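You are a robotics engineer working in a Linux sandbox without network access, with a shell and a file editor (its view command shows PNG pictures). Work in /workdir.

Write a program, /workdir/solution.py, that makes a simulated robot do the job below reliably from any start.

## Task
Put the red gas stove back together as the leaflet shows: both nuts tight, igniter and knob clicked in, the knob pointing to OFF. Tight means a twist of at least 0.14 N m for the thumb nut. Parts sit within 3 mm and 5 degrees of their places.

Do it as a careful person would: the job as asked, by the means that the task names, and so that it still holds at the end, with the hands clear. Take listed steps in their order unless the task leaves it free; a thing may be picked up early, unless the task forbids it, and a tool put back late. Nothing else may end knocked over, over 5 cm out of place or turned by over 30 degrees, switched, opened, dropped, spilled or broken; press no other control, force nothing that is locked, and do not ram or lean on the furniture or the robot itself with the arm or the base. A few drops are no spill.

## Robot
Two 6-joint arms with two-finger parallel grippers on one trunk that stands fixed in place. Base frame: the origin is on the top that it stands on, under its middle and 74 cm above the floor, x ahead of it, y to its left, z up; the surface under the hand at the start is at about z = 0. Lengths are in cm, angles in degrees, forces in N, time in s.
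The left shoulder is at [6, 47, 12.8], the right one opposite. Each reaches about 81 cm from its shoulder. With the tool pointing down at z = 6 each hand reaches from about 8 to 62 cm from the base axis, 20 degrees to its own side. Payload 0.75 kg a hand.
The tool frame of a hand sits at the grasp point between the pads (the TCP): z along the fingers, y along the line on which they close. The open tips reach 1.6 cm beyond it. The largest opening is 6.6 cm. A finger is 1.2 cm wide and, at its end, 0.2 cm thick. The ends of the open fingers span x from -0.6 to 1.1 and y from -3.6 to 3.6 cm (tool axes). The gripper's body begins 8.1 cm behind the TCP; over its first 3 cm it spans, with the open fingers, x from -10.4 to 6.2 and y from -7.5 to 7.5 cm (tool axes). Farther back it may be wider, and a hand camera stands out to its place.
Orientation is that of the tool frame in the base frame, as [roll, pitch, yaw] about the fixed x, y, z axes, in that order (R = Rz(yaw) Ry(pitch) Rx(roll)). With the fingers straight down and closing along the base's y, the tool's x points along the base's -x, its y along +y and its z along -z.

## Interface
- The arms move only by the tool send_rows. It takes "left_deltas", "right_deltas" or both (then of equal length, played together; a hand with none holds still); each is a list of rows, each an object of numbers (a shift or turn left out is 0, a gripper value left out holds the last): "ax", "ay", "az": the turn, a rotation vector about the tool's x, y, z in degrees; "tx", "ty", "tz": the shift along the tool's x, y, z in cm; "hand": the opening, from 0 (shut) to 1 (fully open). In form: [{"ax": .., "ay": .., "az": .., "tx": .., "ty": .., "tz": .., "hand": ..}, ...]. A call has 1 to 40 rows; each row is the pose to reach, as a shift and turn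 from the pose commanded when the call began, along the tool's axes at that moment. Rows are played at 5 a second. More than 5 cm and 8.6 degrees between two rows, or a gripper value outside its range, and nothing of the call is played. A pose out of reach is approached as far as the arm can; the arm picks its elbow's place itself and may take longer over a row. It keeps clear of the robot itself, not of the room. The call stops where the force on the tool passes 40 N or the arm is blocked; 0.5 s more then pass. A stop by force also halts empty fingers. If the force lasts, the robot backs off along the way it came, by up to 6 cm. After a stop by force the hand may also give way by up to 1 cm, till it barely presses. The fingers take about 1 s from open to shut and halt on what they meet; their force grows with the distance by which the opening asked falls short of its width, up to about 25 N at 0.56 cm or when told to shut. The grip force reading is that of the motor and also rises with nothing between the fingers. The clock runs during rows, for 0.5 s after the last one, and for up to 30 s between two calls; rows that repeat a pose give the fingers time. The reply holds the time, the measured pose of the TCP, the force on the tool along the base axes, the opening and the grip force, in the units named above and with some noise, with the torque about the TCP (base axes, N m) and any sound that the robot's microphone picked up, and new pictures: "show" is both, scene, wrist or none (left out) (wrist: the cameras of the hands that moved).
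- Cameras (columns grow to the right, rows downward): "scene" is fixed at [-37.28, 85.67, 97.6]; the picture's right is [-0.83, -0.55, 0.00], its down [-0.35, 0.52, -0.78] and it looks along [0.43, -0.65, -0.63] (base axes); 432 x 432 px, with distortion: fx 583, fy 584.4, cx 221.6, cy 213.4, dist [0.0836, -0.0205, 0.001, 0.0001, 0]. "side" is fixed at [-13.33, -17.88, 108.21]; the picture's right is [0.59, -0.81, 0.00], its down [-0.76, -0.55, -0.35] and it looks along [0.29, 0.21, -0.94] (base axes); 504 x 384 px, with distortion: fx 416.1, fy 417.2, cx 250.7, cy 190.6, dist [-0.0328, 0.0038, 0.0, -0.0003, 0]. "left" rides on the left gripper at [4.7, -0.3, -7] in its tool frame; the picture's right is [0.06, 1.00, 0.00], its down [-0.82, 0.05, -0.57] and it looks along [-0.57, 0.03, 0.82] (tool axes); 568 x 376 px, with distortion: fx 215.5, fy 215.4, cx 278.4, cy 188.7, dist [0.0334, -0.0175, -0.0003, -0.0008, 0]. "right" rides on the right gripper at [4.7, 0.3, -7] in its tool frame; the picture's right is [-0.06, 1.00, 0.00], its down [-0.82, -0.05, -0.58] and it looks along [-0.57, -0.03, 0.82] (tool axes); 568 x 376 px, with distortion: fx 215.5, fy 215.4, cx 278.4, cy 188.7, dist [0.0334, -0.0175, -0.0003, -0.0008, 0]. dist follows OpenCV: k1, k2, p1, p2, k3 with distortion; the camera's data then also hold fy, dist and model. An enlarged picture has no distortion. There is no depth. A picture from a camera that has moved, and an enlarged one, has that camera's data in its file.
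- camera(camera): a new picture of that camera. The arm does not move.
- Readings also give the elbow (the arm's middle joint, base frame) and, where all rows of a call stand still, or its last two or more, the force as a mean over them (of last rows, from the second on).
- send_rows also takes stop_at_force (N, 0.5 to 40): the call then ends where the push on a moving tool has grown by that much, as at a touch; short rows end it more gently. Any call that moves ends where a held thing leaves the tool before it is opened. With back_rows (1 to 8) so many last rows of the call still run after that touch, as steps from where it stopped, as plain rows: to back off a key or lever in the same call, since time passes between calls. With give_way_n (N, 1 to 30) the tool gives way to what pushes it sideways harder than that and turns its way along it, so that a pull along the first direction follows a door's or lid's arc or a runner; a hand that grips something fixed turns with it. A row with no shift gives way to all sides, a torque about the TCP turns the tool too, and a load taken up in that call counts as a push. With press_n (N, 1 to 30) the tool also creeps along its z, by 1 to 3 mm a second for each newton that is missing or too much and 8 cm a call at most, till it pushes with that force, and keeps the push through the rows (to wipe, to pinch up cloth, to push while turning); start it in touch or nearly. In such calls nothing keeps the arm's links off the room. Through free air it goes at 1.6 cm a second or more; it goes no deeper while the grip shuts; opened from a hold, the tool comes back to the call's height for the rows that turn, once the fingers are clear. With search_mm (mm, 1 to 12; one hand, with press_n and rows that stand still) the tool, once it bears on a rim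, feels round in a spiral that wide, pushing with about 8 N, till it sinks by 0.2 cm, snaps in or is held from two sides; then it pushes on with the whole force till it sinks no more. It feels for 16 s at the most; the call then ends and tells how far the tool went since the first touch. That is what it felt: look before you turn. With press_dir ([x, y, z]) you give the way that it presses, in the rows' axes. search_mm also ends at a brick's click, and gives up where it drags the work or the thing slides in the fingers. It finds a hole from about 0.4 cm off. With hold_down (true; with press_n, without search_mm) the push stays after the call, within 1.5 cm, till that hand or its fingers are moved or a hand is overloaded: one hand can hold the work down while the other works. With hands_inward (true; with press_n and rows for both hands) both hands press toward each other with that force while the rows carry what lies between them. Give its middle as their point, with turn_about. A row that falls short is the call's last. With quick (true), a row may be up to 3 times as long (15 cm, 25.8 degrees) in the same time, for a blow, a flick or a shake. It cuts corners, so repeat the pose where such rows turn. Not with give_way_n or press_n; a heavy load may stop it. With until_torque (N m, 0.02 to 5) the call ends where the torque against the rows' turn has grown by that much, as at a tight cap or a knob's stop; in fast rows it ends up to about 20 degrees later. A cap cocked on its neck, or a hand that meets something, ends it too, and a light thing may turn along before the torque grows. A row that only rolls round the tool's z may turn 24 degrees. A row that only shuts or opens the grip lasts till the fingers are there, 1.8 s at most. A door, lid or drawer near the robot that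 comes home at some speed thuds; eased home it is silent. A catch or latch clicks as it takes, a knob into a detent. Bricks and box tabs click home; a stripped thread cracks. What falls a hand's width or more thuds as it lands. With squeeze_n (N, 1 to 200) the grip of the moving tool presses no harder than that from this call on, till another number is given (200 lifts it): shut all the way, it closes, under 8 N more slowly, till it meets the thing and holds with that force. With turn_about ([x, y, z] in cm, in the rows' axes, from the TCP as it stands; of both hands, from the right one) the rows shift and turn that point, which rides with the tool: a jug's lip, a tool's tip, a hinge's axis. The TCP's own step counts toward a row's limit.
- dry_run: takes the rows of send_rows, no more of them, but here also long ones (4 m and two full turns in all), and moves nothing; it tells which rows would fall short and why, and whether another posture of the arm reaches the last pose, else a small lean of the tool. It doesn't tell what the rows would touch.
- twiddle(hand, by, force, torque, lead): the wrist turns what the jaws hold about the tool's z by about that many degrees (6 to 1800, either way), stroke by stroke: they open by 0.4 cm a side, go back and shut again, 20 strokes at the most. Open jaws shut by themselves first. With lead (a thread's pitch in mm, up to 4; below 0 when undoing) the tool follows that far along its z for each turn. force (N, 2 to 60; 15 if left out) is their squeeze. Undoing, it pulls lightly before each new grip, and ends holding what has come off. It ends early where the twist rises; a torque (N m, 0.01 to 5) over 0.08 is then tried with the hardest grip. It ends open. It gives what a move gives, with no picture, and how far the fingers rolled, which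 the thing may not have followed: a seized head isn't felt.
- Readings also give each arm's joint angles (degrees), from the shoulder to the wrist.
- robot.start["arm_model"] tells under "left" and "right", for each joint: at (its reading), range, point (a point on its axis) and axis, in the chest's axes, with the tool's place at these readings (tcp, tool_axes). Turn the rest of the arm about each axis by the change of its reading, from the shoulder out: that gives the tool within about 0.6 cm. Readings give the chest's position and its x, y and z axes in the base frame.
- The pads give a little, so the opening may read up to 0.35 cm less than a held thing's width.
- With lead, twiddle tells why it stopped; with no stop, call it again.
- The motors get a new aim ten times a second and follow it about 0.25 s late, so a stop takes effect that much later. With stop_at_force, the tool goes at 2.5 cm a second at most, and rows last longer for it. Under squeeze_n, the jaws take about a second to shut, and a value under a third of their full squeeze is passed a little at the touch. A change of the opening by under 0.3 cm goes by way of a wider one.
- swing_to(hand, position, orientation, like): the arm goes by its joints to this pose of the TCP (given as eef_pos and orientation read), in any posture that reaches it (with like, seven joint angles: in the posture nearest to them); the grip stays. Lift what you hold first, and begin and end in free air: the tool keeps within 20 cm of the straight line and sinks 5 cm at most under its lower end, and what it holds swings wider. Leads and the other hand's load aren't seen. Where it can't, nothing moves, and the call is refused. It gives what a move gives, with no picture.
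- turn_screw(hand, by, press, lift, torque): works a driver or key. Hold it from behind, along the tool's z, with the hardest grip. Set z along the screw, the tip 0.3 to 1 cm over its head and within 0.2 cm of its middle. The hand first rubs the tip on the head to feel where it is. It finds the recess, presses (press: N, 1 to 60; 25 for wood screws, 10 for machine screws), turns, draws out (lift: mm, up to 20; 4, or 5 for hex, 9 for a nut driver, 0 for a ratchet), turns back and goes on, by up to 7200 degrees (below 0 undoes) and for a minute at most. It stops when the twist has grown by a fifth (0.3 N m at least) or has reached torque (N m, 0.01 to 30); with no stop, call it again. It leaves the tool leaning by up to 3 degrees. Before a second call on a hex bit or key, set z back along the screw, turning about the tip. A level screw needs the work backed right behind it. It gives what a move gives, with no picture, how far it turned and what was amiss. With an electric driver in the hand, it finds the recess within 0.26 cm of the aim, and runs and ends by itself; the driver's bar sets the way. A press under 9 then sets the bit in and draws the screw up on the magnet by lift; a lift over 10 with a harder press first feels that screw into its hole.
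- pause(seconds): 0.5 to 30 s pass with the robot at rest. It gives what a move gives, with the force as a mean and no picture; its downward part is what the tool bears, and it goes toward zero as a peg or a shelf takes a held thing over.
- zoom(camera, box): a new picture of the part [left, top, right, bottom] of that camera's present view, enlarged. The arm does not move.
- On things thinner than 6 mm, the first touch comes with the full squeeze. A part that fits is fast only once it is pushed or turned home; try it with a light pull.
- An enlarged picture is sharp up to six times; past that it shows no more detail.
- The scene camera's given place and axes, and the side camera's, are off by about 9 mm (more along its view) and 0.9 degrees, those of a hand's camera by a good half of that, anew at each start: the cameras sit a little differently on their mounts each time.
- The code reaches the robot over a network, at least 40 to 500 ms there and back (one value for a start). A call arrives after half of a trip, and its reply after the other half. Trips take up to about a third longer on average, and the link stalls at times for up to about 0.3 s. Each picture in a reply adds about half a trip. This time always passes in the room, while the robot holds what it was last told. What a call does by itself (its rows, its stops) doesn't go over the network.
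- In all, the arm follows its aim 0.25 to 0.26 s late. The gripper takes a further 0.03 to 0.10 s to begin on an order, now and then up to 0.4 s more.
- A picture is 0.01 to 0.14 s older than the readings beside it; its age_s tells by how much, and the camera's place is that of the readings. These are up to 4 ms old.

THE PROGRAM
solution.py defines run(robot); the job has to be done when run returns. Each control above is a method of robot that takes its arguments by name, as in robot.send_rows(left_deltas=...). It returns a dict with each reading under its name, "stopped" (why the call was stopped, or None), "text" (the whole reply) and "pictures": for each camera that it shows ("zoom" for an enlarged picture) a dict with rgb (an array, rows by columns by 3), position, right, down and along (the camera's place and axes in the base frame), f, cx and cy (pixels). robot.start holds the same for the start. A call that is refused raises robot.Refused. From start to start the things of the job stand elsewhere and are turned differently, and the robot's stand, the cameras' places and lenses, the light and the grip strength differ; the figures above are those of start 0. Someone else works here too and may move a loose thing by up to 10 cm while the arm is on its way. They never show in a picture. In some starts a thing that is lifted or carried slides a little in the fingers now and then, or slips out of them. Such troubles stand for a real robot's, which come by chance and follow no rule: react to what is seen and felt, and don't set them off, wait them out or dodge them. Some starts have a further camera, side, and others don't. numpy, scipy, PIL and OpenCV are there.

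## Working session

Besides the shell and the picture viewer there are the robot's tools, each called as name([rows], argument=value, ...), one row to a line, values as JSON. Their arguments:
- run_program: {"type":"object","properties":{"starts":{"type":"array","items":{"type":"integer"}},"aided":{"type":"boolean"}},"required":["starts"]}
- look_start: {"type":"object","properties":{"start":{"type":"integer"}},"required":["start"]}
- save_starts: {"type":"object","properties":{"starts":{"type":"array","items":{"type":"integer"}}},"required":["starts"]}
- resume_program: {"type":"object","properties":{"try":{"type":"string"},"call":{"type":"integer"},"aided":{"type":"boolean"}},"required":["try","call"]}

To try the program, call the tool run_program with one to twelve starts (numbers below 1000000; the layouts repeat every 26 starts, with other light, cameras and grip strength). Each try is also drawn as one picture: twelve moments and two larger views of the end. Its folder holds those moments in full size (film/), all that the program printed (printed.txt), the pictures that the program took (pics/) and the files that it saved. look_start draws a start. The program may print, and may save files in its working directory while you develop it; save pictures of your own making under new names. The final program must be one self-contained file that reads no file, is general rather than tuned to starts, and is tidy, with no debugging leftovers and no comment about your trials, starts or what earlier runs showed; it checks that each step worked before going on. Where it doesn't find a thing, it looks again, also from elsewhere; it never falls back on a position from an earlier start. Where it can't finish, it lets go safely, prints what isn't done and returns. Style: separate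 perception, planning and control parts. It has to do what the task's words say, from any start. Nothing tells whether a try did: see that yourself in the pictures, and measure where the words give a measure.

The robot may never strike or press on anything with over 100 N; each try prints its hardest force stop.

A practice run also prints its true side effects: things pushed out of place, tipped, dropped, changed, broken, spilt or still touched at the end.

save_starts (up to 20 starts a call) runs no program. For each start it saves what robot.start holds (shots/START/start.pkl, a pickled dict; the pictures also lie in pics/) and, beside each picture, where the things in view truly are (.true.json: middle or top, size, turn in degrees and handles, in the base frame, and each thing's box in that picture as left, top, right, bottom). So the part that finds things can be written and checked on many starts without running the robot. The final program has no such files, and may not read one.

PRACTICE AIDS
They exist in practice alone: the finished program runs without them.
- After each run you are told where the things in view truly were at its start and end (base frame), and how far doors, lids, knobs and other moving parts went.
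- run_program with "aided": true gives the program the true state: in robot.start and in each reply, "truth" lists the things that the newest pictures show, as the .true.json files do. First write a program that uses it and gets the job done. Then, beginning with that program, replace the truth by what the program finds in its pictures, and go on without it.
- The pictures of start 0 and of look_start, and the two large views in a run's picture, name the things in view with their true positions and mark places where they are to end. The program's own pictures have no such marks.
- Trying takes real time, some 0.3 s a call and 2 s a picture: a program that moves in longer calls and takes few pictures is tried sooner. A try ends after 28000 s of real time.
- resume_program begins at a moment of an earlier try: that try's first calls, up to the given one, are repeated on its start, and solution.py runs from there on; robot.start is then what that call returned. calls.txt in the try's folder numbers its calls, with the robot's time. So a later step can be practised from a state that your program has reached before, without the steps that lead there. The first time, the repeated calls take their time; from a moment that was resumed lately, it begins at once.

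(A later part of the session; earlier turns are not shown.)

```bash
cd /workdir && cat src/30_edges.py src/40_calibration.py src/50_chain.py
```

```text
# ======================================================================================
# Perception: fitting a solid's edges to pictures
# ======================================================================================

class View:
    """A picture and the pose of the camera that took it (x right, y down, z along)."""

    def __init__(self, picture, frame=None):
        self.rgb = np.ascontiguousarray(picture['rgb'])
        self.smooth = cv2.GaussianBlur(self.rgb.astype(np.float32), (0, 0), 0.6)
        self.size = np.array(self.rgb.shape[1::-1])
        self.focal = np.array([picture['f'], picture.get('fy', picture['f'])], float)
        self.centre = np.array([picture['cx'], picture['cy']], float)
        self.lens = np.asarray(picture.get('dist', np.zeros(5)), float)
        left, _, right = np.linalg.svd(np.c_[picture['right'], picture['down'], picture['along']])
        self.read_frame = pose(picture['position'], left @ right)
        self.frame = self.read_frame if frame is None else frame

    def distort(self, flat):
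        k1, k2, p1, p2, k3 = self.lens
        x, y = flat[..., 0], flat[..., 1]
        square = np.minimum(x * x + y * y, 3.0)
        gain = 1 + square * (k1 + square * (k2 + square * k3))
        return np.stack([x * gain + 2 * p1 * x * y + p2 * (square + 2 * x * x),
                         y * gain + 2 * p2 * x * y + p1 * (square + 2 * y * y)], -1)

    def project(self, points):
        local = apply(inverse(self.frame), points)
        flat = np.where(local[..., 2:] > 0.5, local[..., :2] / np.maximum(local[..., 2:], 0.5), 99.0)
        return self.distort(flat) * self.focal + self.centre

    def rays(self, pixels):
        wanted = (np.asarray(pixels, float) - self.centre) / self.focal
        flat = wanted.copy()
        for _ in range(6):
            flat += wanted - self.distort(flat)
        return unit(np.concatenate([flat, np.ones_like(flat[..., :1])], -1)) @ self.frame[:3, :3].T

    def on_plane(self, pixels, height):
        """Where the rays through these pixels meet the level plane at that height."""
        rays, eye = self.rays(pixels), self.frame[:3, 3]
        return eye + rays * ((height - eye[2]) / np.minimum(rays[..., 2:], -1e-3))

    def holds(self, pixels, margin=0.0):
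        return ((pixels >= margin) & (pixels <= self.size - 1 - margin)).all(-1)

    def colours(self, pixels):
        """Colours at a two-dimensional array of pixels."""
        return cv2.remap(self.smooth, pixels.astype(np.float32), None, cv2.INTER_CUBIC,
                         borderMode=cv2.BORDER_REPLICATE)


def tone(colours):
    """Brightness and two hues on a logarithmic scale, so that differences ignore exposure."""
    red, green, blue = np.moveaxis(np.log(np.maximum(colours, 0) + 20.0), -1, 0)
    return np.stack([(red + green + blue) / 3, red - green, green - blue], -1)


class Trace:
    """The visible edges of one body in one view, with the colour step expected across each."""

    def __init__(self, view, solids, frame, others, spacing=5.0):
        self.view = view
        eye = view.frame[:3, 3]
        local_eye = apply(inverse(frame), eye)
        scale = np.median([distance(solid.centre, local_eye) for solid in solids]) / view.focal[0]
        self.step = spacing * scale
        pieces = [piece for solid in solids if solid.traced for piece in solid.outline(local_eye, self.step)]
        sharp, tangents, points = (np.concatenate(column) for column in zip(*pieces))
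        edge = np.concatenate([np.full(len(piece[0]), n) for n, piece in enumerate(pieces)])
        index = np.flatnonzero(view.holds(view.project(apply(frame, sharp)), 4))
        world = apply(frame, sharp[index])
        pixels = view.project(world)
        along = unit(view.project(world + 0.01 * tangents[index] @ frame[:3, :3].T) - pixels)
        across = np.c_[-along[:, 1], along[:, 0]]
        rays = np.concatenate([unit(world - eye), view.rays(pixels + 1.3 * across),
                               view.rays(pixels - 1.3 * across)])
        depth, paint, normal, owner = (np.split(column, 3) for column in
                                       cast_rays([(solids, frame), *others], eye, rays))
        keep = depth[0] > np.linalg.norm(world - eye, axis=1) - 0.06
        keep &= (owner[1] == 0) | (owner[2] == 0)
        keep &= (paint[1] != paint[2]) | ((normal[1] * normal[2]).sum(1) < 0.8)
        sides = [tone(PAINT_COLOURS[paint[n]] * (0.5 + 0.5 * np.clip(normal[n][:, 2:], 0, 1))) for n in (1, 2)]
        self.index, self.edge = index[keep], edge[index[keep]]
        self.points, self.tangents = points[self.index], tangents[self.index]
        self.expected = (sides[0] - sides[1])[keep]
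        unknown = PAINT_NAMES.index('unknown')
        self.open_minded = ((paint[1] == unknown) | (paint[2] == unknown))[keep]

    def search(self, frame, reach):
        """Looks across each edge for colour steps, and rates how well each fits the expected one."""
        world = apply(frame, self.points)
        self.anchor = self.view.project(world)
        along = unit(self.view.project(world + 0.01 * self.tangents @ frame[:3, :3].T) - self.anchor)
        self.across = np.c_[-along[:, 1], along[:, 0]]
        offsets = np.arange(-reach - 2.5, reach + 2.6, 0.5)
        line = self.anchor[:, None] + offsets[:, None] * self.across[:, None]
        profile = sum(self.view.colours(line + side * along[:, None]) for side in (-1.2, 0, 1.2)) / 3
        slope = np.linalg.norm(profile[:, 2:] - profile[:, :-2], axis=2)[:, 2:-2]
        before, peak, after = slope[:, :-2], slope[:, 1:-1], slope[:, 2:]
        tones = tone(profile)
        step = tones[:, 8:] - tones[:, :-8]
        expected = self.expected[:, None]
        share = (step[..., 1:] * expected[..., 1:]).sum(2) / ((expected[..., 1:] ** 2).sum(2) + 1e-3)
        hue_error = np.linalg.norm(step[..., 1:] - np.clip(share, 0.45, 1.8)[..., None] * expected[..., 1:], axis=2)
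        hue_error /= 0.2 + 0.25 * np.linalg.norm(expected[..., 1:], axis=2) + 0.15 * np.abs(step[..., 0])
        light = step[..., 0] * np.sign(expected[..., 0])
        light_error = np.maximum(0.6 * np.abs(expected[..., 0]) - 0.2 - light, 0) / 0.35
        likeness = np.where(self.open_minded[:, None], 0.7, np.exp(-hue_error ** 2 - light_error ** 2))
        strength = np.tanh(np.linalg.norm(step, axis=2) / 0.35) * np.tanh(np.maximum(peak - 2.5, 0) / 12)
        is_peak = (peak >= before) & (peak > after) & self.view.holds(line[:, 4:-4], 2)
        self.merit = np.where(is_peak, likeness * strength, 0)
        self.offsets = offsets[4:-4] + 0.25 * (before - after) / np.minimum(before - 2 * peak + after, -1e-6)

    def position(self, frame):
        return ((self.view.project(apply(frame, self.points)) - self.anchor) * self.across).sum(1)

    def match(self, frame, width):
        """For each point the offset to the likeliest step near it, and that step's weight."""
        gaps = self.offsets - self.position(frame)[:, None]
        weights = self.merit / (1 + (gaps / width) ** 2) ** 2
        rows, best = np.arange(len(gaps)), weights.argmax(1)
        return np.where(weights[rows, best] > 0, gaps[rows, best], 0), weights[rows, best]


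@dataclass
class Fit:
    frame: np.ndarray
    support: float
    points: int
    information: np.ndarray
    traces: list = field(default_factory=list)


def fit_pose(views, solids, start, spread, others=(), reach=8.0, pivot=np.eye(4)):
    """Moves a body from start till its edges lie on those in the views.

    spread is the doubt about start: shifts along and turns about the axes of the body's pivot frame.
    Support is the share of its visible edges that the pictures bear out.
    """
    prior = np.diag(1 / np.asarray(spread, float) ** 2)
    back = inverse(pivot)

    def placed(vector):
        return start @ pivot @ from_vector(vector) @ back

    state, information, traces = np.zeros(6), prior, []
    stages = [reach / 2 ** n for n in range(8) if reach / 2 ** n > 3.5] + [3.0, 2.0]
    for stage in stages:
        traces = [Trace(view, solids, placed(state), others) for view in views]
        traces = [trace for trace in traces if len(trace.points) > 3]
        if not traces:
            return Fit(start, 0.0, 0, prior)
        slopes = []
        for trace in traces:
            trace.search(placed(state), np.ceil(stage))
            slopes.append(np.stack([trace.position(placed(state + 0.01 * axis)) / 0.01 for axis in np.eye(6)], 1))
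        slopes = np.concatenate(slopes)
        for width in np.geomspace(stage, max(stage / 3, 0.8), 5):
            gaps, weights = map(np.concatenate, zip(*(trace.match(placed(state), width) for trace in traces)))
            weighted = slopes.T * weights
            information = weighted @ slopes + prior
            state = state + np.linalg.solve(information, weighted @ gaps - prior @ state)
    weights = np.concatenate([trace.match(placed(state), 1.5)[1] for trace in traces])
    return Fit(placed(state), float((weights > 0.15).mean()), len(weights), information, traces)




# ======================================================================================
# Perception: calibrating an arm and its camera
# ======================================================================================

def best_fit(views, solids, starts, spread, others=(), reach=8.0, enough=0.75, **options):
    """The best of the fits from several starts; the first that is good enough ends the search."""
    best = None
    for start in starts:
        fit = fit_pose(views, solids, start, spread, others, reach, **options)
        if best is None or fit.support * np.sqrt(fit.points) > best.support * np.sqrt(best.points):
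            best = fit
        if best.support >= enough:
            break
    return best


def around(frame, step):
    """The frame itself, then eight frames beside it."""
    moves = sorted(itertools.product((0, -step, step), repeat=2), key=np.linalg.norm)
    return [frame @ shift(*move) for move in moves]


def find_fingers(pictures, mount, opening):
    """The camera's pose in the tool's frame, from the fingers' outline in pictures taken at several places."""
    tool = shift(z=50) @ turn(x=180)
    brightest = np.max([picture['rgb'] for picture in pictures], axis=0)
    view = View(dict(pictures[0], rgb=brightest), tool @ mount)
    fit = best_fit([view], finger_solids(opening), around(tool, 0.6), (0.5, 0.5, 0.5, 0.5, 0.5, 0.5),
                   reach=12, enough=1.0)
    return inverse(fit.frame) @ view.frame, fit


def whitener(information, floor):
    """Turns a pose's error into independent errors of unit size."""
    covariance = np.linalg.inv(information) + np.diag(np.repeat(floor, 3) ** 2.0)
    return np.linalg.cholesky(np.linalg.inv(covariance)).T


def calibrate(chain, mount, finger_fit, sightings, stove):
    """Joint offsets, camera mount and stove pose that best explain (joints, stove in camera, fit) sightings."""
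    doubt = np.r_[0.5, 0.5, 0.5, 1.5, 1.5, 1.5, np.full(6, np.inf), np.inf, np.inf, 0.1, 0.05, 0.05, np.inf]
    finger_weight = whitener(finger_fit.information, (0.03, 0.05))
    weights = [whitener(fit.information, (0.05, 0.12)) for _, _, fit in sightings]

    def errors(state):
        camera = inverse(from_vector(state[6:12])) @ mount
        placed = stove @ from_vector(state[12:])
        seen = [weight @ to_vector(inverse(chain.forward(joints + state[:6]) @ camera @ sight) @ placed)
                for (joints, sight, _), weight in zip(sightings, weights)]
        return np.concatenate([state / doubt, finger_weight @ state[6:12], *seen])

    result = least_squares(errors, np.zeros(18), loss='soft_l1', f_scale=2.0)
    state, misfits = result.x, np.linalg.norm(result.fun[24:].reshape(-1, 6), axis=1)
    return state[:6], inverse(from_vector(state[6:12])) @ mount, stove @ from_vector(state[12:]), misfits


# ======================================================================================
# Planning: the arms' kinematics
# ======================================================================================

class Chain:
    """One arm. Its joints: waist, shoulder (0 = upright), elbow (0 = straight), roll, pitch, roll."""

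    LOWEST = np.array([-170, -85, 12, -170, 12, -168])
    HIGHEST = np.array([170, 77, 163, 170, 123, 168])

    def __init__(self, model, chest):
        shoulder, elbow, wrist = (np.array(model['point'][n]) for n in (1, 3, 5))
        self.shoulder = shoulder + chest
        self.links = distance(shoulder, elbow), distance(elbow, wrist), distance(wrist, model['tcp'])

    def frames(self, joints):
        """The poses of the elbow, the wrist and the tool."""
        elbow = pose(self.shoulder) @ turn(z=joints[0]) @ turn(y=joints[1]) @ shift(z=self.links[0])
        wrist = elbow @ turn(y=joints[2]) @ shift(z=self.links[1])
        return elbow, wrist, wrist @ turn(z=joints[3]) @ turn(y=joints[4]) @ pose(
            self.links[2] * UP, rotation(joints[5] * UP))

    def forward(self, joints):
        return self.frames(joints)[2]

    def solve(self, tool):
        """The joints for a pose of the tool, elbow up; beyond its reach the elbow comes out straight."""
        upper, fore, hand = self.links
        wrist = tool[:3, 3] - hand * tool[:3, 2] - self.shoulder
        bend = np.arccos(np.clip((wrist @ wrist - upper ** 2 - fore ** 2) / (2 * upper * fore), -1, 1))
        lean = np.arctan2(np.hypot(*wrist[:2]), wrist[2]) - np.arctan2(fore * np.sin(bend), upper + fore * np.cos(bend))
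        waist = heading(wrist)
        rest = (rotation(waist * UP) @ rotation((0, np.degrees(lean + bend), 0))).T @ tool[:3, :3]
        return np.r_[waist, np.degrees([lean, bend, np.arctan2(rest[1, 2], rest[0, 2]),
                                        np.arccos(np.clip(rest[2, 2], -1, 1)), np.arctan2(rest[2, 1], -rest[2, 0])])]

    def room(self, joints):
        """Degrees left to the nearest joint limit."""
        return float(np.minimum(joints - self.LOWEST, self.HIGHEST - joints).min())

    def slopes(self, joints, point):
        """How a point of the tool shifts for each degree of each joint (3 x 6)."""
        here = apply(self.forward(joints), point)
        return np.array([apply(self.forward(joints + 0.1 * axis), point) - here for axis in np.eye(6)]).T / 0.1
```

```bash
cd /workdir && cat src/70_arm.py exp/harness.py exp/proto.py exp/e6.py mk.sh
```

```text
# ======================================================================================
# Control: one arm
# ======================================================================================

class Trouble(Exception):
    """A step did not go as it should."""


class Arm:
    """Moves one hand to true poses, allowing for its calibration and for the friction in its joints."""

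    STIFFNESS = np.radians([43.0, 265.0, 227.0, 10.0, 37.0, 10.4])  # N m per degree
    ROW_SHIFT, ROW_TURN = 4.6, 8.0

    def __init__(self, robot, side):
        self.robot, self.side = robot, side
        self.chain = Chain(robot.start['arm_model'][side], np.array(robot.start['chest position']))
        self.offsets = np.zeros(6)
        self.learnt = np.zeros((2, 6))
        self.note(robot.start)
        self.mount = inverse(self.read) @ View(robot.start['pictures'][side]).frame
        self.command = self.joints.copy()

    def note(self, reply):
        axes = Rotation.from_euler('xyz', reply[self.side + '_orientation'], degrees=True).as_matrix()
        self.read = pose(reply[self.side + '_eef_pos'], axes)
        self.joints = self.chain.solve(self.read)
        self.opening = reply[self.side + '_width']
        self.grip_force = reply[self.side + '_grasp_force']
        self.reply = reply

    @property
    def tool(self):
        return self.chain.forward(self.joints + self.offsets)

    def solve(self, tool):
        """The joint readings at which the tool truly has this pose."""
        return self.chain.solve(tool) - self.offsets

    # ---- friction ----

    def lags(self, joints):
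        """How far each joint comes to rest from its command, after moving up (row 0) or down (row 1)."""
        lifting = 1.35 + 2.2 * np.sin(np.radians(joints[1]))
        return self.learnt + [[-0.15, -0.05, -0.1, -0.08, -0.25, -0.12], [0.15, max(lifting, 0.1), 0.8, 0.08, 0.25, 0.12]]

    def aim(self, joints, motion):
        """The command that brings the joints here in the course of this motion."""
        up, down = self.lags(joints)
        share = np.clip(motion / 0.04, -1, 1)
        return joints - (up + down) / 2 - share * (up - down) / 2

    def learn(self, goal, motion):
        moved = np.flatnonzero(np.abs(motion) >= 0.04)
        self.learnt[(motion[moved] < 0).astype(int), moved] += 0.35 * np.clip((self.joints - goal)[moved], -0.6, 0.6)
        self.learnt = np.clip(self.learnt, -1.5, 1.5)

    # ---- calls ----

    def send(self, commands, opening=None, **options):
        """Plays joint commands as rows, adding rows where a step is too long for one."""
        steps, last = [], self.command
        for command in commands:
            count = 1
            while True:
                between = [last + (command - last) * n / count for n in range(count + 1)]
                frames = [self.chain.forward(joints) for joints in between]
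                moves = np.array([to_vector(inverse(a) @ b) for a, b in zip(frames, frames[1:])])
                sizes = np.linalg.norm(moves.reshape(-1, 2, 3), axis=2)
                if (sizes <= (self.ROW_SHIFT, self.ROW_TURN)).all():
                    break
                count += 1
            steps += between[1:]
            last = command
        for first in range(0, len(steps), 40):
            back = inverse(self.chain.forward(self.command))
            rows = [dict(zip(('tx', 'ty', 'tz', 'ax', 'ay', 'az'), map(float, to_vector(back @ self.chain.forward(step)))))
                    for step in steps[first:first + 40]]
            if opening is not None:
                rows = [dict(row, hand=float(np.clip(opening / FULL_OPENING, 0, 1))) for row in rows]
            self.note(self.robot.send_rows(**{self.side + '_deltas': rows}, **options))
            self.command = steps[first:first + 40][-1]
            if 'commanded pose is now the measured one' in self.reply['text']:
                self.command = self.joints.copy()
                raise Trouble(f"the {self.side} arm {self.reply['stopped']}")
            if self.reply['stopped'] or 'out of reach' in self.reply['text']:
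                reason = self.reply['stopped'] or 'out of reach'
                self.swing(self.joints)
                raise Trouble(f'the {self.side} arm stopped: {reason}')

    def swing(self, joints):
        """Goes by the joints to an absolute command; rows count from there on."""
        tool = self.chain.forward(joints)
        angles = Rotation.from_matrix(tool[:3, :3]).as_euler('xyz', degrees=True)
        self.note(self.robot.swing_to(hand=self.side, position=tool[:3, 3].tolist(), orientation=angles.tolist(),
                                      like=[0, 0, 0, 90, 0, 90, 0]))
        self.command = np.array(joints, float)

    def follow(self, path, opening=None, free=True, hold=1, **options):
        """Runs through joint readings, then eases the command so that nothing creeps on."""
        path = [self.joints, *path]
        commands = [self.aim(b, b - a) for a, b in zip(path, path[1:])]
        motion = path[-1] - path[-2]
        if len(path) > 2:
            commands.insert(0, self.aim(path[0], path[1] - path[0]))
        self.send(commands + commands[-1:] * hold + [self.aim(path[-1], 0 * motion)], opening, **options)
        if free:
            self.learn(path[-1], motion)

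    def line(self, start, end, step):
        """Joint readings along a straight line, about step cm apart."""
        move = to_vector(inverse(start) @ end)
        count = int(max(np.linalg.norm(move[:3]) / step, np.linalg.norm(move[3:]) / 7)) + 1
        return [self.solve(blend(start, end, n / count)) for n in range(1, count + 1)]

    def move(self, goal, step=1.5, **options):
        self.follow(self.line(self.tool, goal, step), **options)

    def error(self, goal, point=TIPS):
        """Where a point of the tool is, less where it would be at the goal."""
        return apply(self.tool, point) - apply(goal, point)

    def nudged(self, joints, point, move, which):
        """Joint readings that shift a point of the tool as nearly by move as the chosen joints can."""
        slopes = self.chain.slopes(joints + self.offsets, point)[:len(move), which]
        result = joints.copy()
        result[which] += np.linalg.lstsq(slopes, move, rcond=None)[0]
        return result

    def settle(self, goal, point=TIPS, within=0.05, height=0.12, tries=6, **options):
        """Corrects the pose till the point is that near its goal across and in height.

        Small errors are taken out by the wrist alone, which sticks least.
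        """
        for _ in range(tries):
            error = self.error(goal, point)
            aside, askew = np.hypot(*error[:2]), np.linalg.norm(rotation_vector(inverse(goal) @ self.tool))
            if askew > 1.2 or aside > 0.3 or abs(error[2]) > 0.5:
                joints = self.solve(goal)
            elif abs(error[2]) > height:
                joints = self.nudged(self.joints, point, -error, [1, 3, 4])
            elif aside > within:
                joints = self.nudged(self.joints, point, -error[:2], [3, 4])
            else:
                return True
            self.follow([joints], hold=2, **options)
        return False

    def stroke(self, rise, point=TIPS, free=True, **options):
        """A short upright move by the shoulder, with the wrist keeping the point in line."""
        count = int(abs(rise) / 0.25) + 1
        self.follow([self.nudged(self.joints, point, rise * n / count * UP, [1, 3, 4]) for n in range(1, count + 1)],
                    free=free, **options)

    def press(self, force, point=TIPS, **options):
        """Bears down with about this force for a moment; tells how far the point sank."""
        start, before = self.joints.copy(), apply(self.tool, point)[2]
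        push = self.chain.slopes(start + self.offsets, point).T @ (-force * UP) / 100 / np.radians(1) / self.STIFFNESS
        base = self.aim(start, np.array([0, 1, 1, 0, 0, 0]))
        self.send([base + share * push for share in (0.3, 0.65, 1, 1, 1)] + [base], **options)
        return before - apply(self.tool, point)[2]

    def grip(self, opening):
        self.send([self.command] * 2, opening)

    # ---- camera ----

    def view(self, picture):
        return View(picture, self.tool @ self.mount)

    def look(self):
        return self.view(self.robot.camera(camera=self.side)['pictures'][self.side])

    def zoom(self, point, size):
        """An enlarged view of about size cm round a point."""
        whole = self.view(self.robot.start['pictures'][self.side])
        half = np.minimum(whole.focal[0] * size / 2 / distance(point, whole.frame[:3, 3]) * whole.size / whole.size[1],
                          whole.size / 2)
        middle = np.clip(whole.project(point), half, whole.size - half)
        box = [int(value) for value in np.r_[middle - half, middle + half]]
        return self.view(self.robot.zoom(camera=self.side, box=box)['pictures']['zoom'])


# ---- development harness ----
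import pickle, time, base64, zlib
np.set_printoptions(precision=2, suppress=True, linewidth=200)
class Logged:
    def __init__(s, robot):
        s._r = robot; s.start = robot.start; s.Refused = robot.Refused; s.log = []; s.tag = ''; s.n = 0; s.state = {}
    def __getattr__(s, name):
        def call(**k):
            r = getattr(s._r, name)(**k); s.n += 1
            s.state.update({a: b for a, b in r.items() if a not in ('pictures', 'truth', 'text')})
            s.log.append(dict(name=name, tag=s.tag, args=k, r=r, state=dict(s.state)))
            return r
        return call
    def save(s): pickle.dump(s.log, open('log.pkl', 'wb'))
def down(p, az=0, tilt=0): return pose(p) @ turn(z=az) @ turn(y=180 - tilt)
def dump(name, fit, scale=1):
    for k, t in enumerate(fit.traces):
        im = t.view.rgb.copy(); uv = t.view.project(apply(fit.frame, t.points)); w = t.match(fit.frame, 1.5)[1]
        for p, q in zip(uv, w): cv2.circle(im, tuple(int(round(c * 16)) for c in p), 12, (0, 255, 0) if q > .15 else (255, 0, 255), -1, cv2.LINE_AA, 4)
        cv2.imwrite(f'fit_{name}_{k}.png', im[:, :, ::-1])
STOVE8=shift(33,.2)@turn(z=-90)@shift(-4.7)
PAD=np.array([.3,0,1.1])
def grasp(point,az=0,tilt=0): return down(point,az,tilt)@pose(-PAD)
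def up(T,h): return shift(z=h)@T
def cal(R,arm,stove):
    d=heading(stove[:3,3]-arm.chain.shoulder);u=rotation(d*UP)[:,0];c=stove[:3,3];S=[];P=[];case=case_solids()
    for k,(back,az,tilt,z) in enumerate([(9,0,0,20),(9,75,0,19),(9,-75,0,19)]):
        T=down(c-back*u+z*UP,d+az,tilt)
        R.tag='cal';arm.follow(list(np.linspace(arm.joints,arm.solve(T),6)[1:]),show='wrist');p=arm.reply['pictures'][arm.side];P.append(p);v=arm.view(p)
        f=best_fit([v],case,around(stove,1.2),(2,2,2,4,4,4),[(finger_solids(6.6),arm.tool)],16,enough=.6)
        S.append((arm.joints.copy(),inverse(v.frame)@f.frame,f))
    m,ff=find_fingers(P,arm.mount,arm.opening)
    off,m2,st,mis=calibrate(arm.chain,m,ff,S,stove);print('fing %.2f'%ff.support,'off',off,'mis',mis)
    arm.offsets,arm.mount=off,m2;return st
def travel(a,T,safe=17,**k):
    def high(T):
        H=up(T,max(0,safe-T[2,3]));u=unit((H[:3,3]-a.chain.shoulder)*[1,1,0])
        while a.chain.room(a.chain.solve(H))<2: H=pose(-.5*u)@H
        return H
    A,B=high(a.tool),high(T);path=a.line(a.tool,A,3)+list(np.linspace(a.solve(A),a.solve(B),6)[1:])+a.line(B,T,3)
    a.follow(path,**k)
def park(arm):
    s=1 if arm.side=='left' else -1
    travel(arm,down(arm.chain.shoulder*[1,1,0]+[25,6*s,22],14*s))
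def hand(a): return (finger_solids(a.opening),a.tool)
def shown(a): return a.view(a.reply['pictures'][a.side])
N=[0]
def rep(name,f,ref):
    N[0]+=1;dump('%03d_%s'%(N[0],name),f);print(' ',N[0],name,'sup %.2f'%f.support,f.points,to_vector(inverse(ref)@f.frame))
def pick(R,a,name,solids,W,G,gape,above,extra=(),yaw=8,size=6,lift=3):
    R.tag='pick_'+name;print('PICK',name,R.n)
    travel(a,up(W@G,above),opening=gape,show='wrist')
    O=lambda W:[hand(a)]+[(s,W@T) for s,T in extra]
    f=best_fit([shown(a)],solids,around(W,.5),(.6,.6,.1,.3,.3,yaw),O(W),8);rep(name,f,W)
    W=pose((*f.frame[:2,3],W[2,3]),rotation(yaw_of(f.frame)*UP))
    a.move(W@G,.8);ok=a.settle(W@G,PAD,.08);print('  settled',ok,a.error(W@G,PAD))
    f=fit_pose([a.zoom(W[:3,3]+.5*(apply(W@G,PAD)-W[:3,3]),size)],solids,W,(.2,.2,.1,.3,.3,min(yaw,2)),O(W),10);rep(name+'_pre',f,W);H=inverse(a.tool)@f.frame
    a.grip(0);print('  width',a.opening,a.grip_force,to_vector(H@G))
    a.move(up(a.tool,lift),.4,free=False);print('  lifted',a.opening,a.reply['stopped'])
    return inhand(R,a,name,solids,H,size,yaw=min(yaw,5))
def inhand(R,a,name,solids,H,size,others=(),yaw=5):
    W=a.tool@H;P=pose(apply(inverse(H),PAD))
    f=fit_pose([a.zoom((W[:3,3]+apply(a.tool,PAD))/2,size)],solids,W,(.2,.2,.15,3,3,yaw),[hand(a),*others],12,pivot=P);rep(name+'_held',f,W)
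    return inverse(a.tool)@f.frame
def showside(R,a,name,where):
    R.tag='show_'+name;T0=a.tool
    for k,roll in enumerate((0,90)):
        T=down(where,heading(np.array(where)-a.chain.shoulder),60)@turn(z=roll)
        a.follow(list(np.linspace(a.joints,a.solve(T),6)[1:])) if k else travel(a,T)
        v=View(R.start['pictures']['side']);u=v.project(apply(a.tool,(0,0,1.5)));R.zoom(camera='side',box=[int(x) for x in (u[0]-42,u[1]-32,u[0]+42,u[1]+32)])
def sounds(a): return [l for l in a.reply['text'].split('\n') if 'sound' in l or 'heard' in l or 'click' in l]
def insert(R,a,name,solids,H,stove,placed,seat,lead,depth,size,force=0,spin=True):
    """seat: part pose in the stove frame; lead: leading point in the part frame; depth: how far it goes in from first meeting"""
    R.tag='put_'+name;print('PUT',name,R.n);case=case_solids()
    goal=lambda h:up(stove@seat,h)@inverse(H)
    travel(a,goal(depth+2.5),show='wrist')
    for h in(depth+.3,depth+.3):
        f=fit_pose([shown(a) if a.reply.get('pictures') else a.look()],case,stove,(.3,.3,.2,.5,.5,1),[hand(a),(solids,a.tool@H)]+[(s,stove@T) for s,T in placed],6);rep('stove',f,stove);stove=f.frame
        H=inhand(R,a,name,solids,H,size,[(case,stove)])
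        pt=apply(H,lead)
        if np.linalg.norm(a.error(goal(h),pt))>.5: a.move(goal(h),.8)
        ok=a.settle(goal(h),pt,.04);print('  settled',ok,a.error(goal(h),pt))
    a.stroke(-.7,pt,free=False);print('  stroke',a.error(goal(depth),pt),a.reply['left_ft_force' if a.side=='left' else 'right_ft_force'],sounds(a))
    for k in range(6):
        e=a.error(goal(0),pt)[2];a.stroke(-min(max(e,0)+.15,.6),pt,free=False);e2=a.error(goal(0),pt);print('  more',e2,a.reply[a.side+'_ft_force'],sounds(a))
        if e-e2[2]<.1: break
    for F in force or ():
        a.press(F,pt);print('  press',F,a.error(goal(0),pt),a.reply[a.side+'_ft_force'],sounds(a))
    a.look()
    return stove
def release(R,a,gape):
    a.grip(gape);a.move(up(a.tool,4),.6,show='wrist');print('  released',sounds(a))
def setup(R):
    A={h:Arm(R,h) for h in('left','right')}
    for h,a in A.items(): a.swing(a.solve(down(a.chain.shoulder*[1,1,0]+[25,0,25],0)))
    st={}
    for h in('left','right'):
        st[h]=cal(R,A[h],STOVE8)
        if h=='left': park(A[h])
    return A['left'],A['right'],st
def radial(a,p): return heading(np.array(p)[:2]-a.chain.shoulder[:2])
def run(robot):
    R=Logged(robot)
    try:
        l,r,st=setup(R);placed=[]
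        S=igniter_solids();W=shift(30.8,-32.4,.8)@turn(z=radial(r,(30.8,-32.4)));G=grasp((0,0,2.5))
        H=pick(R,r,'ign',S,W,G,3.5,4.3,[(board_solids(),shift(z=-.8)@turn(z=-106-yaw_of(W)))],yaw=.01,size=7)
        showside(R,r,'ign',(30,-30,24));H=inhand(R,r,'ign',S,H,7,yaw=.01)
        seat=shift(*SOCKET,SOCKET_TOP-1.05)@turn(z=radial(r,apply(st['right'],(*SOCKET,0)))+90)
        st['right']=insert(R,r,'ign',S,H,st['right'],placed,seat,(0,0,0),1.05,7,(5,10,15,20));release(R,r,3.5);placed.append((S,seat));park(r)
        S=body_solids();W=shift(15.5,29.5)@turn(z=28);G=grasp((0,0,4.),-90)
        H=pick(R,l,'body',S,W,G,6.6,2.5,size=14)
        seat=shift(z=BRACKET)@turn(z=180)
        st['left']=insert(R,l,'body',S,H,st['left'],placed,seat,(0,0,0),.94,14);release(R,l,6.6);placed.append((S,seat));park(l)
        S=nut_solids();W=shift(19.9,-43.4)@turn(z=radial(r,(19.9,-43.4)));G=grasp((0,0,.95))
        H=pick(R,r,'nut',S,W,G,3.6,2.5,yaw=.01,size=4.5)
        showside(R,r,'nut',(30,-30,24));H=inhand(R,r,'nut',S,H,4.5,yaw=.01)
        seat=shift(*STUDS[0],STUD_TOP-.2)@turn(z=90)
        st['right']=insert(R,r,'nut',S,H,st['right'],placed,seat,(0,0,0),.2,4.5)
        pickle.dump(([(a.offsets,a.mount,a.learnt,a.command) for a in(l,r)],st,H),open('state.pkl','wb'));print('END',R.n)
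    finally: R.save()
#!/bin/bash
cat /workdir/src/*.py /workdir/exp/harness.py "$@" > /workdir/solution.py; python3 -m py_compile /workdir/solution.py
```

```bash
cd /workdir && cat dev/u.py dev/lib.py dev/sh.py dev/lag4.py dev/truth.py dev/reach.py; cat runs/010_start8/printed.txt | head -80; cat runs/010_start8/calls.txt | cut -c1-150 | tail -30
```

```text
import pickle,glob,cv2,numpy as np,os,sys
np.set_printoptions(precision=3,suppress=True,linewidth=200)
def rundir(k=None):
    if isinstance(k,str): return glob.glob("/workdir/runs/*"+k)[0]
    ds=sorted(glob.glob('/workdir/runs/*'),key=lambda d:int(os.path.basename(d).split('_')[0]))
    return ds[-1] if k is None else [d for d in ds if int(os.path.basename(d).split('_')[0])==k][0]
def load(k=None): return pickle.load(open(rundir(k)+'/log.pkl','rb'))
def pics(L,tag=None):
    out=[]
    for e in L:
        for c,p in (e['r'].get('pictures') or {}).items():
            if tag is None or e['tag'].startswith(tag): out.append(dict(p,cam=e['args'].get('camera',c),kind=c,tag=e['tag'],state=e['state']))
    return out
def mont(ims,cols,name='a',scale=1,labels=None):
    h=max(i.shape[0] for i in ims);w=max(i.shape[1] for i in ims);rows=-(-len(ims)//cols)
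    M=np.zeros((rows*h,cols*w,3),np.uint8)
    for k,i in enumerate(ims):
        M[k//cols*h:k//cols*h+i.shape[0],k%cols*w:k%cols*w+i.shape[1]]=i if i.ndim==3 else i[...,None]
        if labels: cv2.putText(M,str(labels[k]),(k%cols*w+3,k//cols*h+14),0,.5,(255,0,255),1)
    if scale!=1: M=cv2.resize(M,None,fx=scale,fy=scale,interpolation=cv2.INTER_AREA if scale<1 else cv2.INTER_CUBIC)
    cv2.imwrite(f'/workdir/view/{name}.png',M[:,:,::-1])
def scatter(sets,size=(300,250),title=''):
    im=np.full((size[1],size[0],3),255,np.uint8);A=np.concatenate([np.array(s).reshape(-1,2) for s in sets]);lo,hi=A.min(0)-1e-3,A.max(0)+1e-3
    f=lambda p:(int(10+(p[0]-lo[0])/(hi[0]-lo[0])*(size[0]-20)),int(size[1]-10-(p[1]-lo[1])/(hi[1]-lo[1])*(size[1]-35)))
    cv2.line(im,f((lo[0],0)),f((hi[0],0)),(200,200,200));cv2.line(im,f((0,lo[1])),f((0,hi[1])),(200,200,200))
    for s,c in zip(sets,[(255,0,0),(0,160,0),(0,0,255),(200,120,0),(150,0,150),(0,150,150)]):
        for p in np.array(s).reshape(-1,2): cv2.circle(im,f(p),2,c,-1)
    cv2.putText(im,'%s x %.2f..%.2f y %.2f..%.2f'%(title,lo[0],hi[0],lo[1],hi[1]),(3,13),0,.42,(0,0,0));cv2.rectangle(im,(0,0),size,(0,0,0));return im
import glob,sys,os
from u import *
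for f in sorted(glob.glob('/workdir/src/*.py')): exec(compile(open(f).read(),f,'exec'),globals())
def draw(fit_or_traces,frame=None,scale=1):
    out=[]
    trs=fit_or_traces.traces if hasattr(fit_or_traces,'traces') else fit_or_traces
    frame=fit_or_traces.frame if frame is None else frame
    for t in trs:
        im=cv2.resize(t.view.rgb,None,fx=scale,fy=scale,interpolation=cv2.INTER_CUBIC) if scale!=1 else t.view.rgb.copy()
        uv=t.view.project(apply(frame,t.points));w=t.match(frame,1.5)[1] if hasattr(t,'merit') else np.ones(len(uv))
        for p,k in zip(uv,w):
            cv2.circle(im,tuple(int(round(((c+.5)*scale-.5)*16)) for c in p),16 if scale>1 else 12,(0,255,0) if k>.15 else (255,0,255),-1,cv2.LINE_AA,4)
        out.append(im)
    return out
def rd(run,n):
    import json
    p=json.load(open(rundir(run)+f'/pics/{n}.json'));p={k:np.array(v) if isinstance(v,list) else v for k,v in p.items()};p['rgb']=cv2.imread(rundir(run)+f'/pics/{n}.png')[:,:,::-1].copy();return p
def tool_of(state,h): return pose(state[h+'_eef_pos'],Rotation.from_euler('xyz',state[h+'_orientation'],degrees=True).as_matrix())
def raw_points(solids,eye,step): return np.concatenate([p[2] for s in solids if s.traced for p in s.outline(eye,step)])
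def measure(make,D,free,views,frames,others,spread=(3,3,3,6,6,6),rounds=(6,4,3,2),sig=None,verbose=True,group=None):
    """joint fit of dimensions (names in free) and one pose per view"""
    D=dict(D);D0=dict(D);frames=[f.copy() for f in frames];f0=[f.copy() for f in frames];n=len(free);sig=sig or {}
    for reach in rounds:
        S=make(D);N=n+6*len(views);H=np.zeros((N,N));g=np.zeros(N);trs=[];Js=[]
        Sp=[(make({**D,k:D[k]+1e-3}),make({**D,k:D[k]-1e-3})) for k in free]
        for i,v in enumerate(views):
            t=Trace(v,S,frames[i],others[i]);t.search(frames[i],reach);eye=apply(inverse(frames[i]),v.frame[:3,3]);base=raw_points(S,eye,t.step);J=np.zeros((len(t.points),N));P0=t.points
            for j in range(n):
                for sg,s in zip((1,-1),Sp[j]):
                    q=raw_points(s,eye,t.step)
                    if len(q)==len(base) and np.abs(q-base).max()<.02:
                        t.points=q[t.index];J[:,j]=t.position(frames[i])/1e-3*sg;break
            t.points=P0
            for j in range(6): J[:,n+6*i+j]=t.position(frames[i]@from_vector(np.eye(6)[j]*.01))/.01
            trs.append(t);Js.append(J)
        x=np.zeros(N);pr=np.r_[[1/sig.get(k,.5)**2 for k in free],np.tile(1/np.array(spread,float)**2,len(views))]
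        x0=np.r_[[D0[k]-D[k] for k in free],np.concatenate([to_vector(inverse(a)@b) for a,b in zip(frames,f0)])]
        for width in np.geomspace(reach,max(reach/3,.7),6):
            H=np.diag(pr);g=pr*(x0-x);res=[]
            for t,J in zip(trs,Js):
                gaps=t.offsets-(J@x)[:,None];w=t.merit/(1+(gaps/width)**2)**2;b=w.argmax(1);r=np.arange(len(b));w=w[r,b];gp=np.where(w>0,gaps[r,b],0)
                H=H+(J.T*w)@J;g=g+(J.T*w)@gp;res.append(gp[w>.15])
            x=x+np.linalg.solve(H,g)
        for j,k in enumerate(free): D[k]+=x[j]
        frames=[f@from_vector(x[n+6*i:n+6*i+6]) for i,f in enumerate(frames)]
    sd=np.sqrt(np.diag(np.linalg.inv(H)))
    if verbose: print(' '.join(f'{k}={D[k]:.3f}({sd[j]:.3f})' for j,k in enumerate(free)),'| rms %.2f'%np.concatenate(res).std())
    S=make(D);fits=[fit_pose([v],S,f,spread,o,2) for v,f,o in zip(views,frames,others)]
    return D,fits
def measure2(make,D,free,views,frames,others,group=None,spread=(3,3,3,6,6,6),rounds=(6,4,3,2),sig=None):
    """like measure, but make(D,i) per view and poses shared by group (a common correction in the body's frame)"""
    D=dict(D);D0=dict(D);group=list(range(len(views))) if group is None else group;G=max(group)+1;f0=[f.copy() for f in frames];n=len(free);sig=sig or {};X=np.zeros((G,6))
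    spread=np.broadcast_to(np.array(spread,float),(G,6))
    for reach in rounds:
        frames=[f@from_vector(X[g]) for f,g in zip(f0,group)];N=n+6*G;trs=[];Js=[]
        for i,v in enumerate(views):
            S=make(D,i);t=Trace(v,S,frames[i],others[i]);t.search(frames[i],reach);eye=apply(inverse(frames[i]),v.frame[:3,3]);base=raw_points(S,eye,t.step);J=np.zeros((len(t.points),N));P0=t.points
            for j,k in enumerate(free):
                for sg in (1,-1):
                    q=raw_points(make({**D,k:D[k]+sg*1e-3},i),eye,t.step)
                    if len(q)==len(base) and np.abs(q-base).max()<.02:
                        t.points=q[t.index];J[:,j]=t.position(frames[i])/1e-3*sg;break
            t.points=P0
            for j in range(6): J[:,n+6*group[i]+j]=t.position(f0[i]@from_vector(X[group[i]]+np.eye(6)[j]*.01))/.01
            trs.append(t);Js.append(J)
        x=np.zeros(N);pr=np.r_[[1/sig.get(k,.5)**2 for k in free],1/spread.ravel()**2];x0=np.r_[[D0[k]-D[k] for k in free],-X.ravel()]
        for width in np.geomspace(reach,max(reach/3,.7),6):
            H=np.diag(pr);g=pr*(x0-x);res=[];sup=[]
            for t,J in zip(trs,Js):
                gaps=t.offsets-(J@x)[:,None];w=t.merit/(1+(gaps/width)**2)**2;b=w.argmax(1);r=np.arange(len(b));w=w[r,b];gp=np.where(w>0,gaps[r,b],0)
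                H=H+(J.T*w)@J;g=g+(J.T*w)@gp;res.append(gp[w>.15]);sup.append((w>.15).mean())
            x=x+np.linalg.solve(H,g)
        for j,k in enumerate(free): D[k]+=x[j]
        X+=x[n:].reshape(G,6)
    sd=np.sqrt(np.diag(np.linalg.inv(H)));frames=[f@from_vector(X[g]) for f,g in zip(f0,group)]
    print(' '.join(f'{k}={D[k]:.3f}({sd[j]:.3f})' for j,k in enumerate(free)),'| rms %.2f'%np.concatenate(res).std(),np.round(sup,2))
    fits=[]
    for i,v in enumerate(views):
        t=Trace(v,make(D,i),frames[i],others[i]);t.search(frames[i],2);fits.append(Fit(frames[i],0,0,X[group[i]],[t]))
    return D,fits
from u import *
d=rundir(sys.argv[1]);out=[];lab=[]
for a in sys.argv[3:]:
    if a.startswith('t:'):
        for p in pics(load(sys.argv[1]),a[2:].rstrip('!')):
            if not a.endswith('!') or p['cam'] in('side','scene'): out.append(p['rgb']);lab.append(p['tag'])
    else:
        for f in sorted(glob.glob(d+'/'+a)): out.append(cv2.imread(f)[:,:,::-1]);lab.append(os.path.basename(f)[:-4])
cols=int(sys.argv[2]);mont(out,cols,'a',scale=min(1,1750/cols/max(i.shape[1] for i in out)),labels=lab)
from lib import *
np.set_printoptions(precision=2)
run,h,tag=sys.argv[1:4];lo,hi=map(int,sys.argv[4:6])
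L=load(run);st=pickle.load(open('../shots/8/start.pkl','rb'));c=Chain(st['arm_model'][h],np.array(st['chest position']))
cmd=None;prev=None
for n,e in enumerate(L):
    a=e['args']
    if e['name']=='swing_to' and a['hand']==h: cmd=pose(a['position'],Rotation.from_euler('xyz',a['orientation'],degrees=True).as_matrix())
    if h+'_eef_pos' not in e['state']: continue
    T=tool_of(e['state'],h);q=c.solve(T)
    if h+'_deltas' in a:
        Q=[c.solve(cmd@from_vector([r[k] for k in('tx','ty','tz','ax','ay','az')])) for r in a[h+'_deltas']]
        if e['tag'].startswith(tag) and lo<=n<=hi: print(n,len(Q),'push',Q[-2]-prev,'relax',Q[-1]-prev,'moved',q-prev,rotation(-q[0]*UP)@(T[:3,3]-Tp[:3,3]))
        cmd=c.forward(Q[-1])
    prev=q;Tp=T
import json,glob,pickle
import sys
for s in map(int,sys.argv[1:]):
    T={}
    for c in ['side','scene','left','right']:
        try: d=json.load(open(f'shots/{s}/pics/000_{c}.true.json'))
        except: continue
        for t in d['things']:
            T[(t['name'],tuple(t['centre']))]=t
    st=pickle.load(open(f'shots/{s}/start.pkl','rb'))
    print('---',s,list(st['pictures']),st['left_eef_pos'],st['right_eef_pos'],st['arm_model']['left']['point'][1],st['chest position'])
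    print('; '.join(f"{t['name']} {t['centre'][:2]} {t['yaw']:.0f}"+(f" tilt{t['tilt']}" if t['tilt'] else '') for t in sorted(T.values(),key=lambda t:t['name'])))
import json,numpy as np
sizes={}
for s in range(26):
    T={}
    for c in ['side','scene','left','right']:
        for t in json.load(open(f'shots/{s}/pics/000_{c}.true.json'))['things']:
            T[(t['name'],tuple(t['centre']))]=t; sizes.setdefault(t['name'],set()).add(tuple(t['size']))
    st=[t for t in T.values() if t['name']=='red stove case'][0]
    a=np.radians(st['yaw']); R=np.array([[np.cos(a),-np.sin(a)],[np.sin(a),np.cos(a)]])
    c=np.array(st['centre'][:2])
    def d(p): return '%2.0f/%2.0f'%(np.hypot(p[0]-6,p[1]-47),np.hypot(p[0]-6,p[1]+47))
    W=lambda x,y:c+R@[x,y]
    P=lambda n:' '.join(d(t['centre']) for t in T.values() if t['name']==n)
    print(s,'ctr',d(W(-4,0)),'stud',d(W(-4,5.8)),d(W(-4,-5.8)),'slot',*[d(W(-4+i*6,j*6)) for i in(-1,1) for j in (-1,1)],'shaft',d(W(10.5,-7)),'|| ign',P('igniter'),'body',P('burner body'),'nut',P('thumb nut'),'plate',P('drip plate'),'ring',P('flame ring'),'cap',P('burner cap'),'knob',P('stove knob'),'rack',P('prong rack'))
print(sizes)
fing 0.93 off [-0.   -0.07 -0.05  1.35  0.46  0.04] mis [3.98 1.6  1.49]
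fing 0.82 off [-0.   -0.17 -0.08 -0.61  0.77 -0.19] mis [1.38 0.5  1.57]
PICK ign 9
  1 ign sup 0.68 68 [-0.04  0.03 -0.01  0.01 -0.06  0.  ]
  settled True [0.03 0.06 0.04]
  2 ign_pre sup 0.71 192 [ 0.    0.01  0.1   0.16 -0.25  0.  ]
  width 1.06 33.3 [ 0.07 -0.04 -0.06 -0.14 -0.26  0.2 ]
  lifted 1.06 None
  3 ign_held sup 0.43 162 [-0.01  0.04  0.03 -0.06 -0.37 -0.  ]
  4 ign_held sup 0.55 163 [ 0.    0.01 -0.01  0.15  0.09 -0.  ]
PUT ign 20
  5 stove sup 0.72 597 [-0.05 -0.05  0.07  0.02  0.08 -0.01]
  6 ign_held sup 0.61 163 [-0.01 -0.01 -0.03 -0.18  0.18  0.01]
  settled False [0.09 0.1  0.09]
  7 stove sup 0.68 573 [-0.01  0.02  0.02 -0.14  0.09  0.02]
  8 ign_held sup 0.61 163 [-0.   -0.   -0.01 -0.02  0.12  0.  ]
  settled True [ 0.   -0.01  0.11]
  stroke [0.1  0.11 0.08] [0.7, 1.2, 0.2] []
  more [0.08 0.12 1.  ] [-4.4, -6.0, -0.4] []
  more [0.08 0.14 0.96] [-8.7, -14.2, -3.0] []
  press 5 [ 0.01 -0.01  0.34] [-0.6, -1.8, 0.5] []
  press 10 [-0.   -0.01  0.02] [-6.9, -11.7, -1.2] ['heard: snap']
  press 15 [-0.   -0.02  0.01] [-6.8, -10.3, 2.1] []
  press 20 [-0.04 -0.07 -0.22] [3.3, 5.7, 7.6] []
  released []
PICK body 47
  9 body sup 0.93 184 [-0.01  0.08  0.02 -0.01  0.04 -1.55]
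  settled True [-0.   -0.04  0.05]
  10 body_pre sup 0.83 277 [ 0.01 -0.05  0.08 -0.05  0.02 -0.01]
  width 5.56 32.6 [-0.01  0.04 -0.02  0.19  0.08 -0.1 ]
  lifted 5.56 None
  11 body_held sup 0.84 277 [-0.   -0.01 -0.01 -0.1  -0.11  0.06]
PUT body 53
  12 stove sup 0.74 293 [-0.24  0.19  0.1  -0.15 -0.02 -0.01]
  13 body_held sup 0.79 277 [-0.    0.    0.02  0.03 -0.02 -0.04]
  settled False [-0.04 -0.04 -0.06]
  14 stove sup 0.69 294 [-0.01  0.07 -0.01  0.05 -0.08  0.01]
  15 body_held sup 0.83 277 [-0.   -0.01 -0.01 -0.17  0.03 -0.13]
  settled True [ 0.01 -0.01  0.03]
  stroke [-0.06  0.05 -0.51] [-4.6, 7.9, -4.2] []
  more [-0.08  0.04  0.09] [1.5, -2.0, 3.3] []
  more [-0.09  0.07  0.1 ] [-5.7, 7.7, -3.1] []
  released []
PICK nut 75
  16 nut sup 0.74 77 [-0.14  0.08  0.06 -0.02 -0.01 -0.  ]
  settled True [ 0.04 -0.02  0.1 ]
  17 nut_pre sup 0.40 310 [ 0.06 -0.02 -0.    0.04  0.07 -0.  ]
  width 2.11 32.5 [-0.03  0.01  0.11 -0.09  0.35  0.  ]
  lifted 2.11 None
  18 nut_held sup 0.43 308 [ 0.18 -0.06 -0.17 -1.76 -2.95 -0.  ]
  19 nut_held sup 0.37 308 [ 0.07 -0.02  0.01 -0.71 -2.7  -0.  ]
PUT nut 88
  20 stove sup 0.59 330 [ 0.4  -0.03  0.   -0.31 -0.11 -0.22]
  21 nut_held sup 0.46 310 [-0.01  0.    0.01 -0.02 -0.69 -0.  ]
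  settled False [ 0.01  0.01 -0.06]
  22 stove sup 0.85 227 [ 0.1   0.04 -0.05  0.08 -0.28  0.01]
  23 nut_held sup 0.36 308 [-0.07  0.01 -0.06  0.03  3.21  0.05]
  settled False [ 0.02 -0.05 -0.  ]
  stroke [ 0.12  0.01 -0.39] [2.4, 5.2, -3.7] []
  more [ 0.11 -0.02 -0.17] [-0.2, 0.3, -2.3] []
END 108
79 165.7 s send_rows
80 165.9 s zoom
81 167.6 s send_rows
82 170.4 s send_rows
83 170.6 s zoom
84 175.1 s send_rows
85 175.3 s zoom
86 179.6 s send_rows
87 179.8 s zoom
88 180.0 s zoom
89 185.0 s send_rows
90 185.4 s zoom
91 187.6 s send_rows
92 189.0 s send_rows
93 190.5 s send_rows
94 192.0 s send_rows
95 193.5 s send_rows
96 195.0 s send_rows
97 196.4 s send_rows
98 196.6 s camera
99 197.0 s zoom
100 198.7 s send_rows
101 200.2 s send_rows
102 201.7 s send_rows
103 203.1 s send_rows
104 204.6 s send_rows
105 206.1 s send_rows
106 207.9 s send_rows
107 209.2 s send_rows
108 209.3 s camera
```

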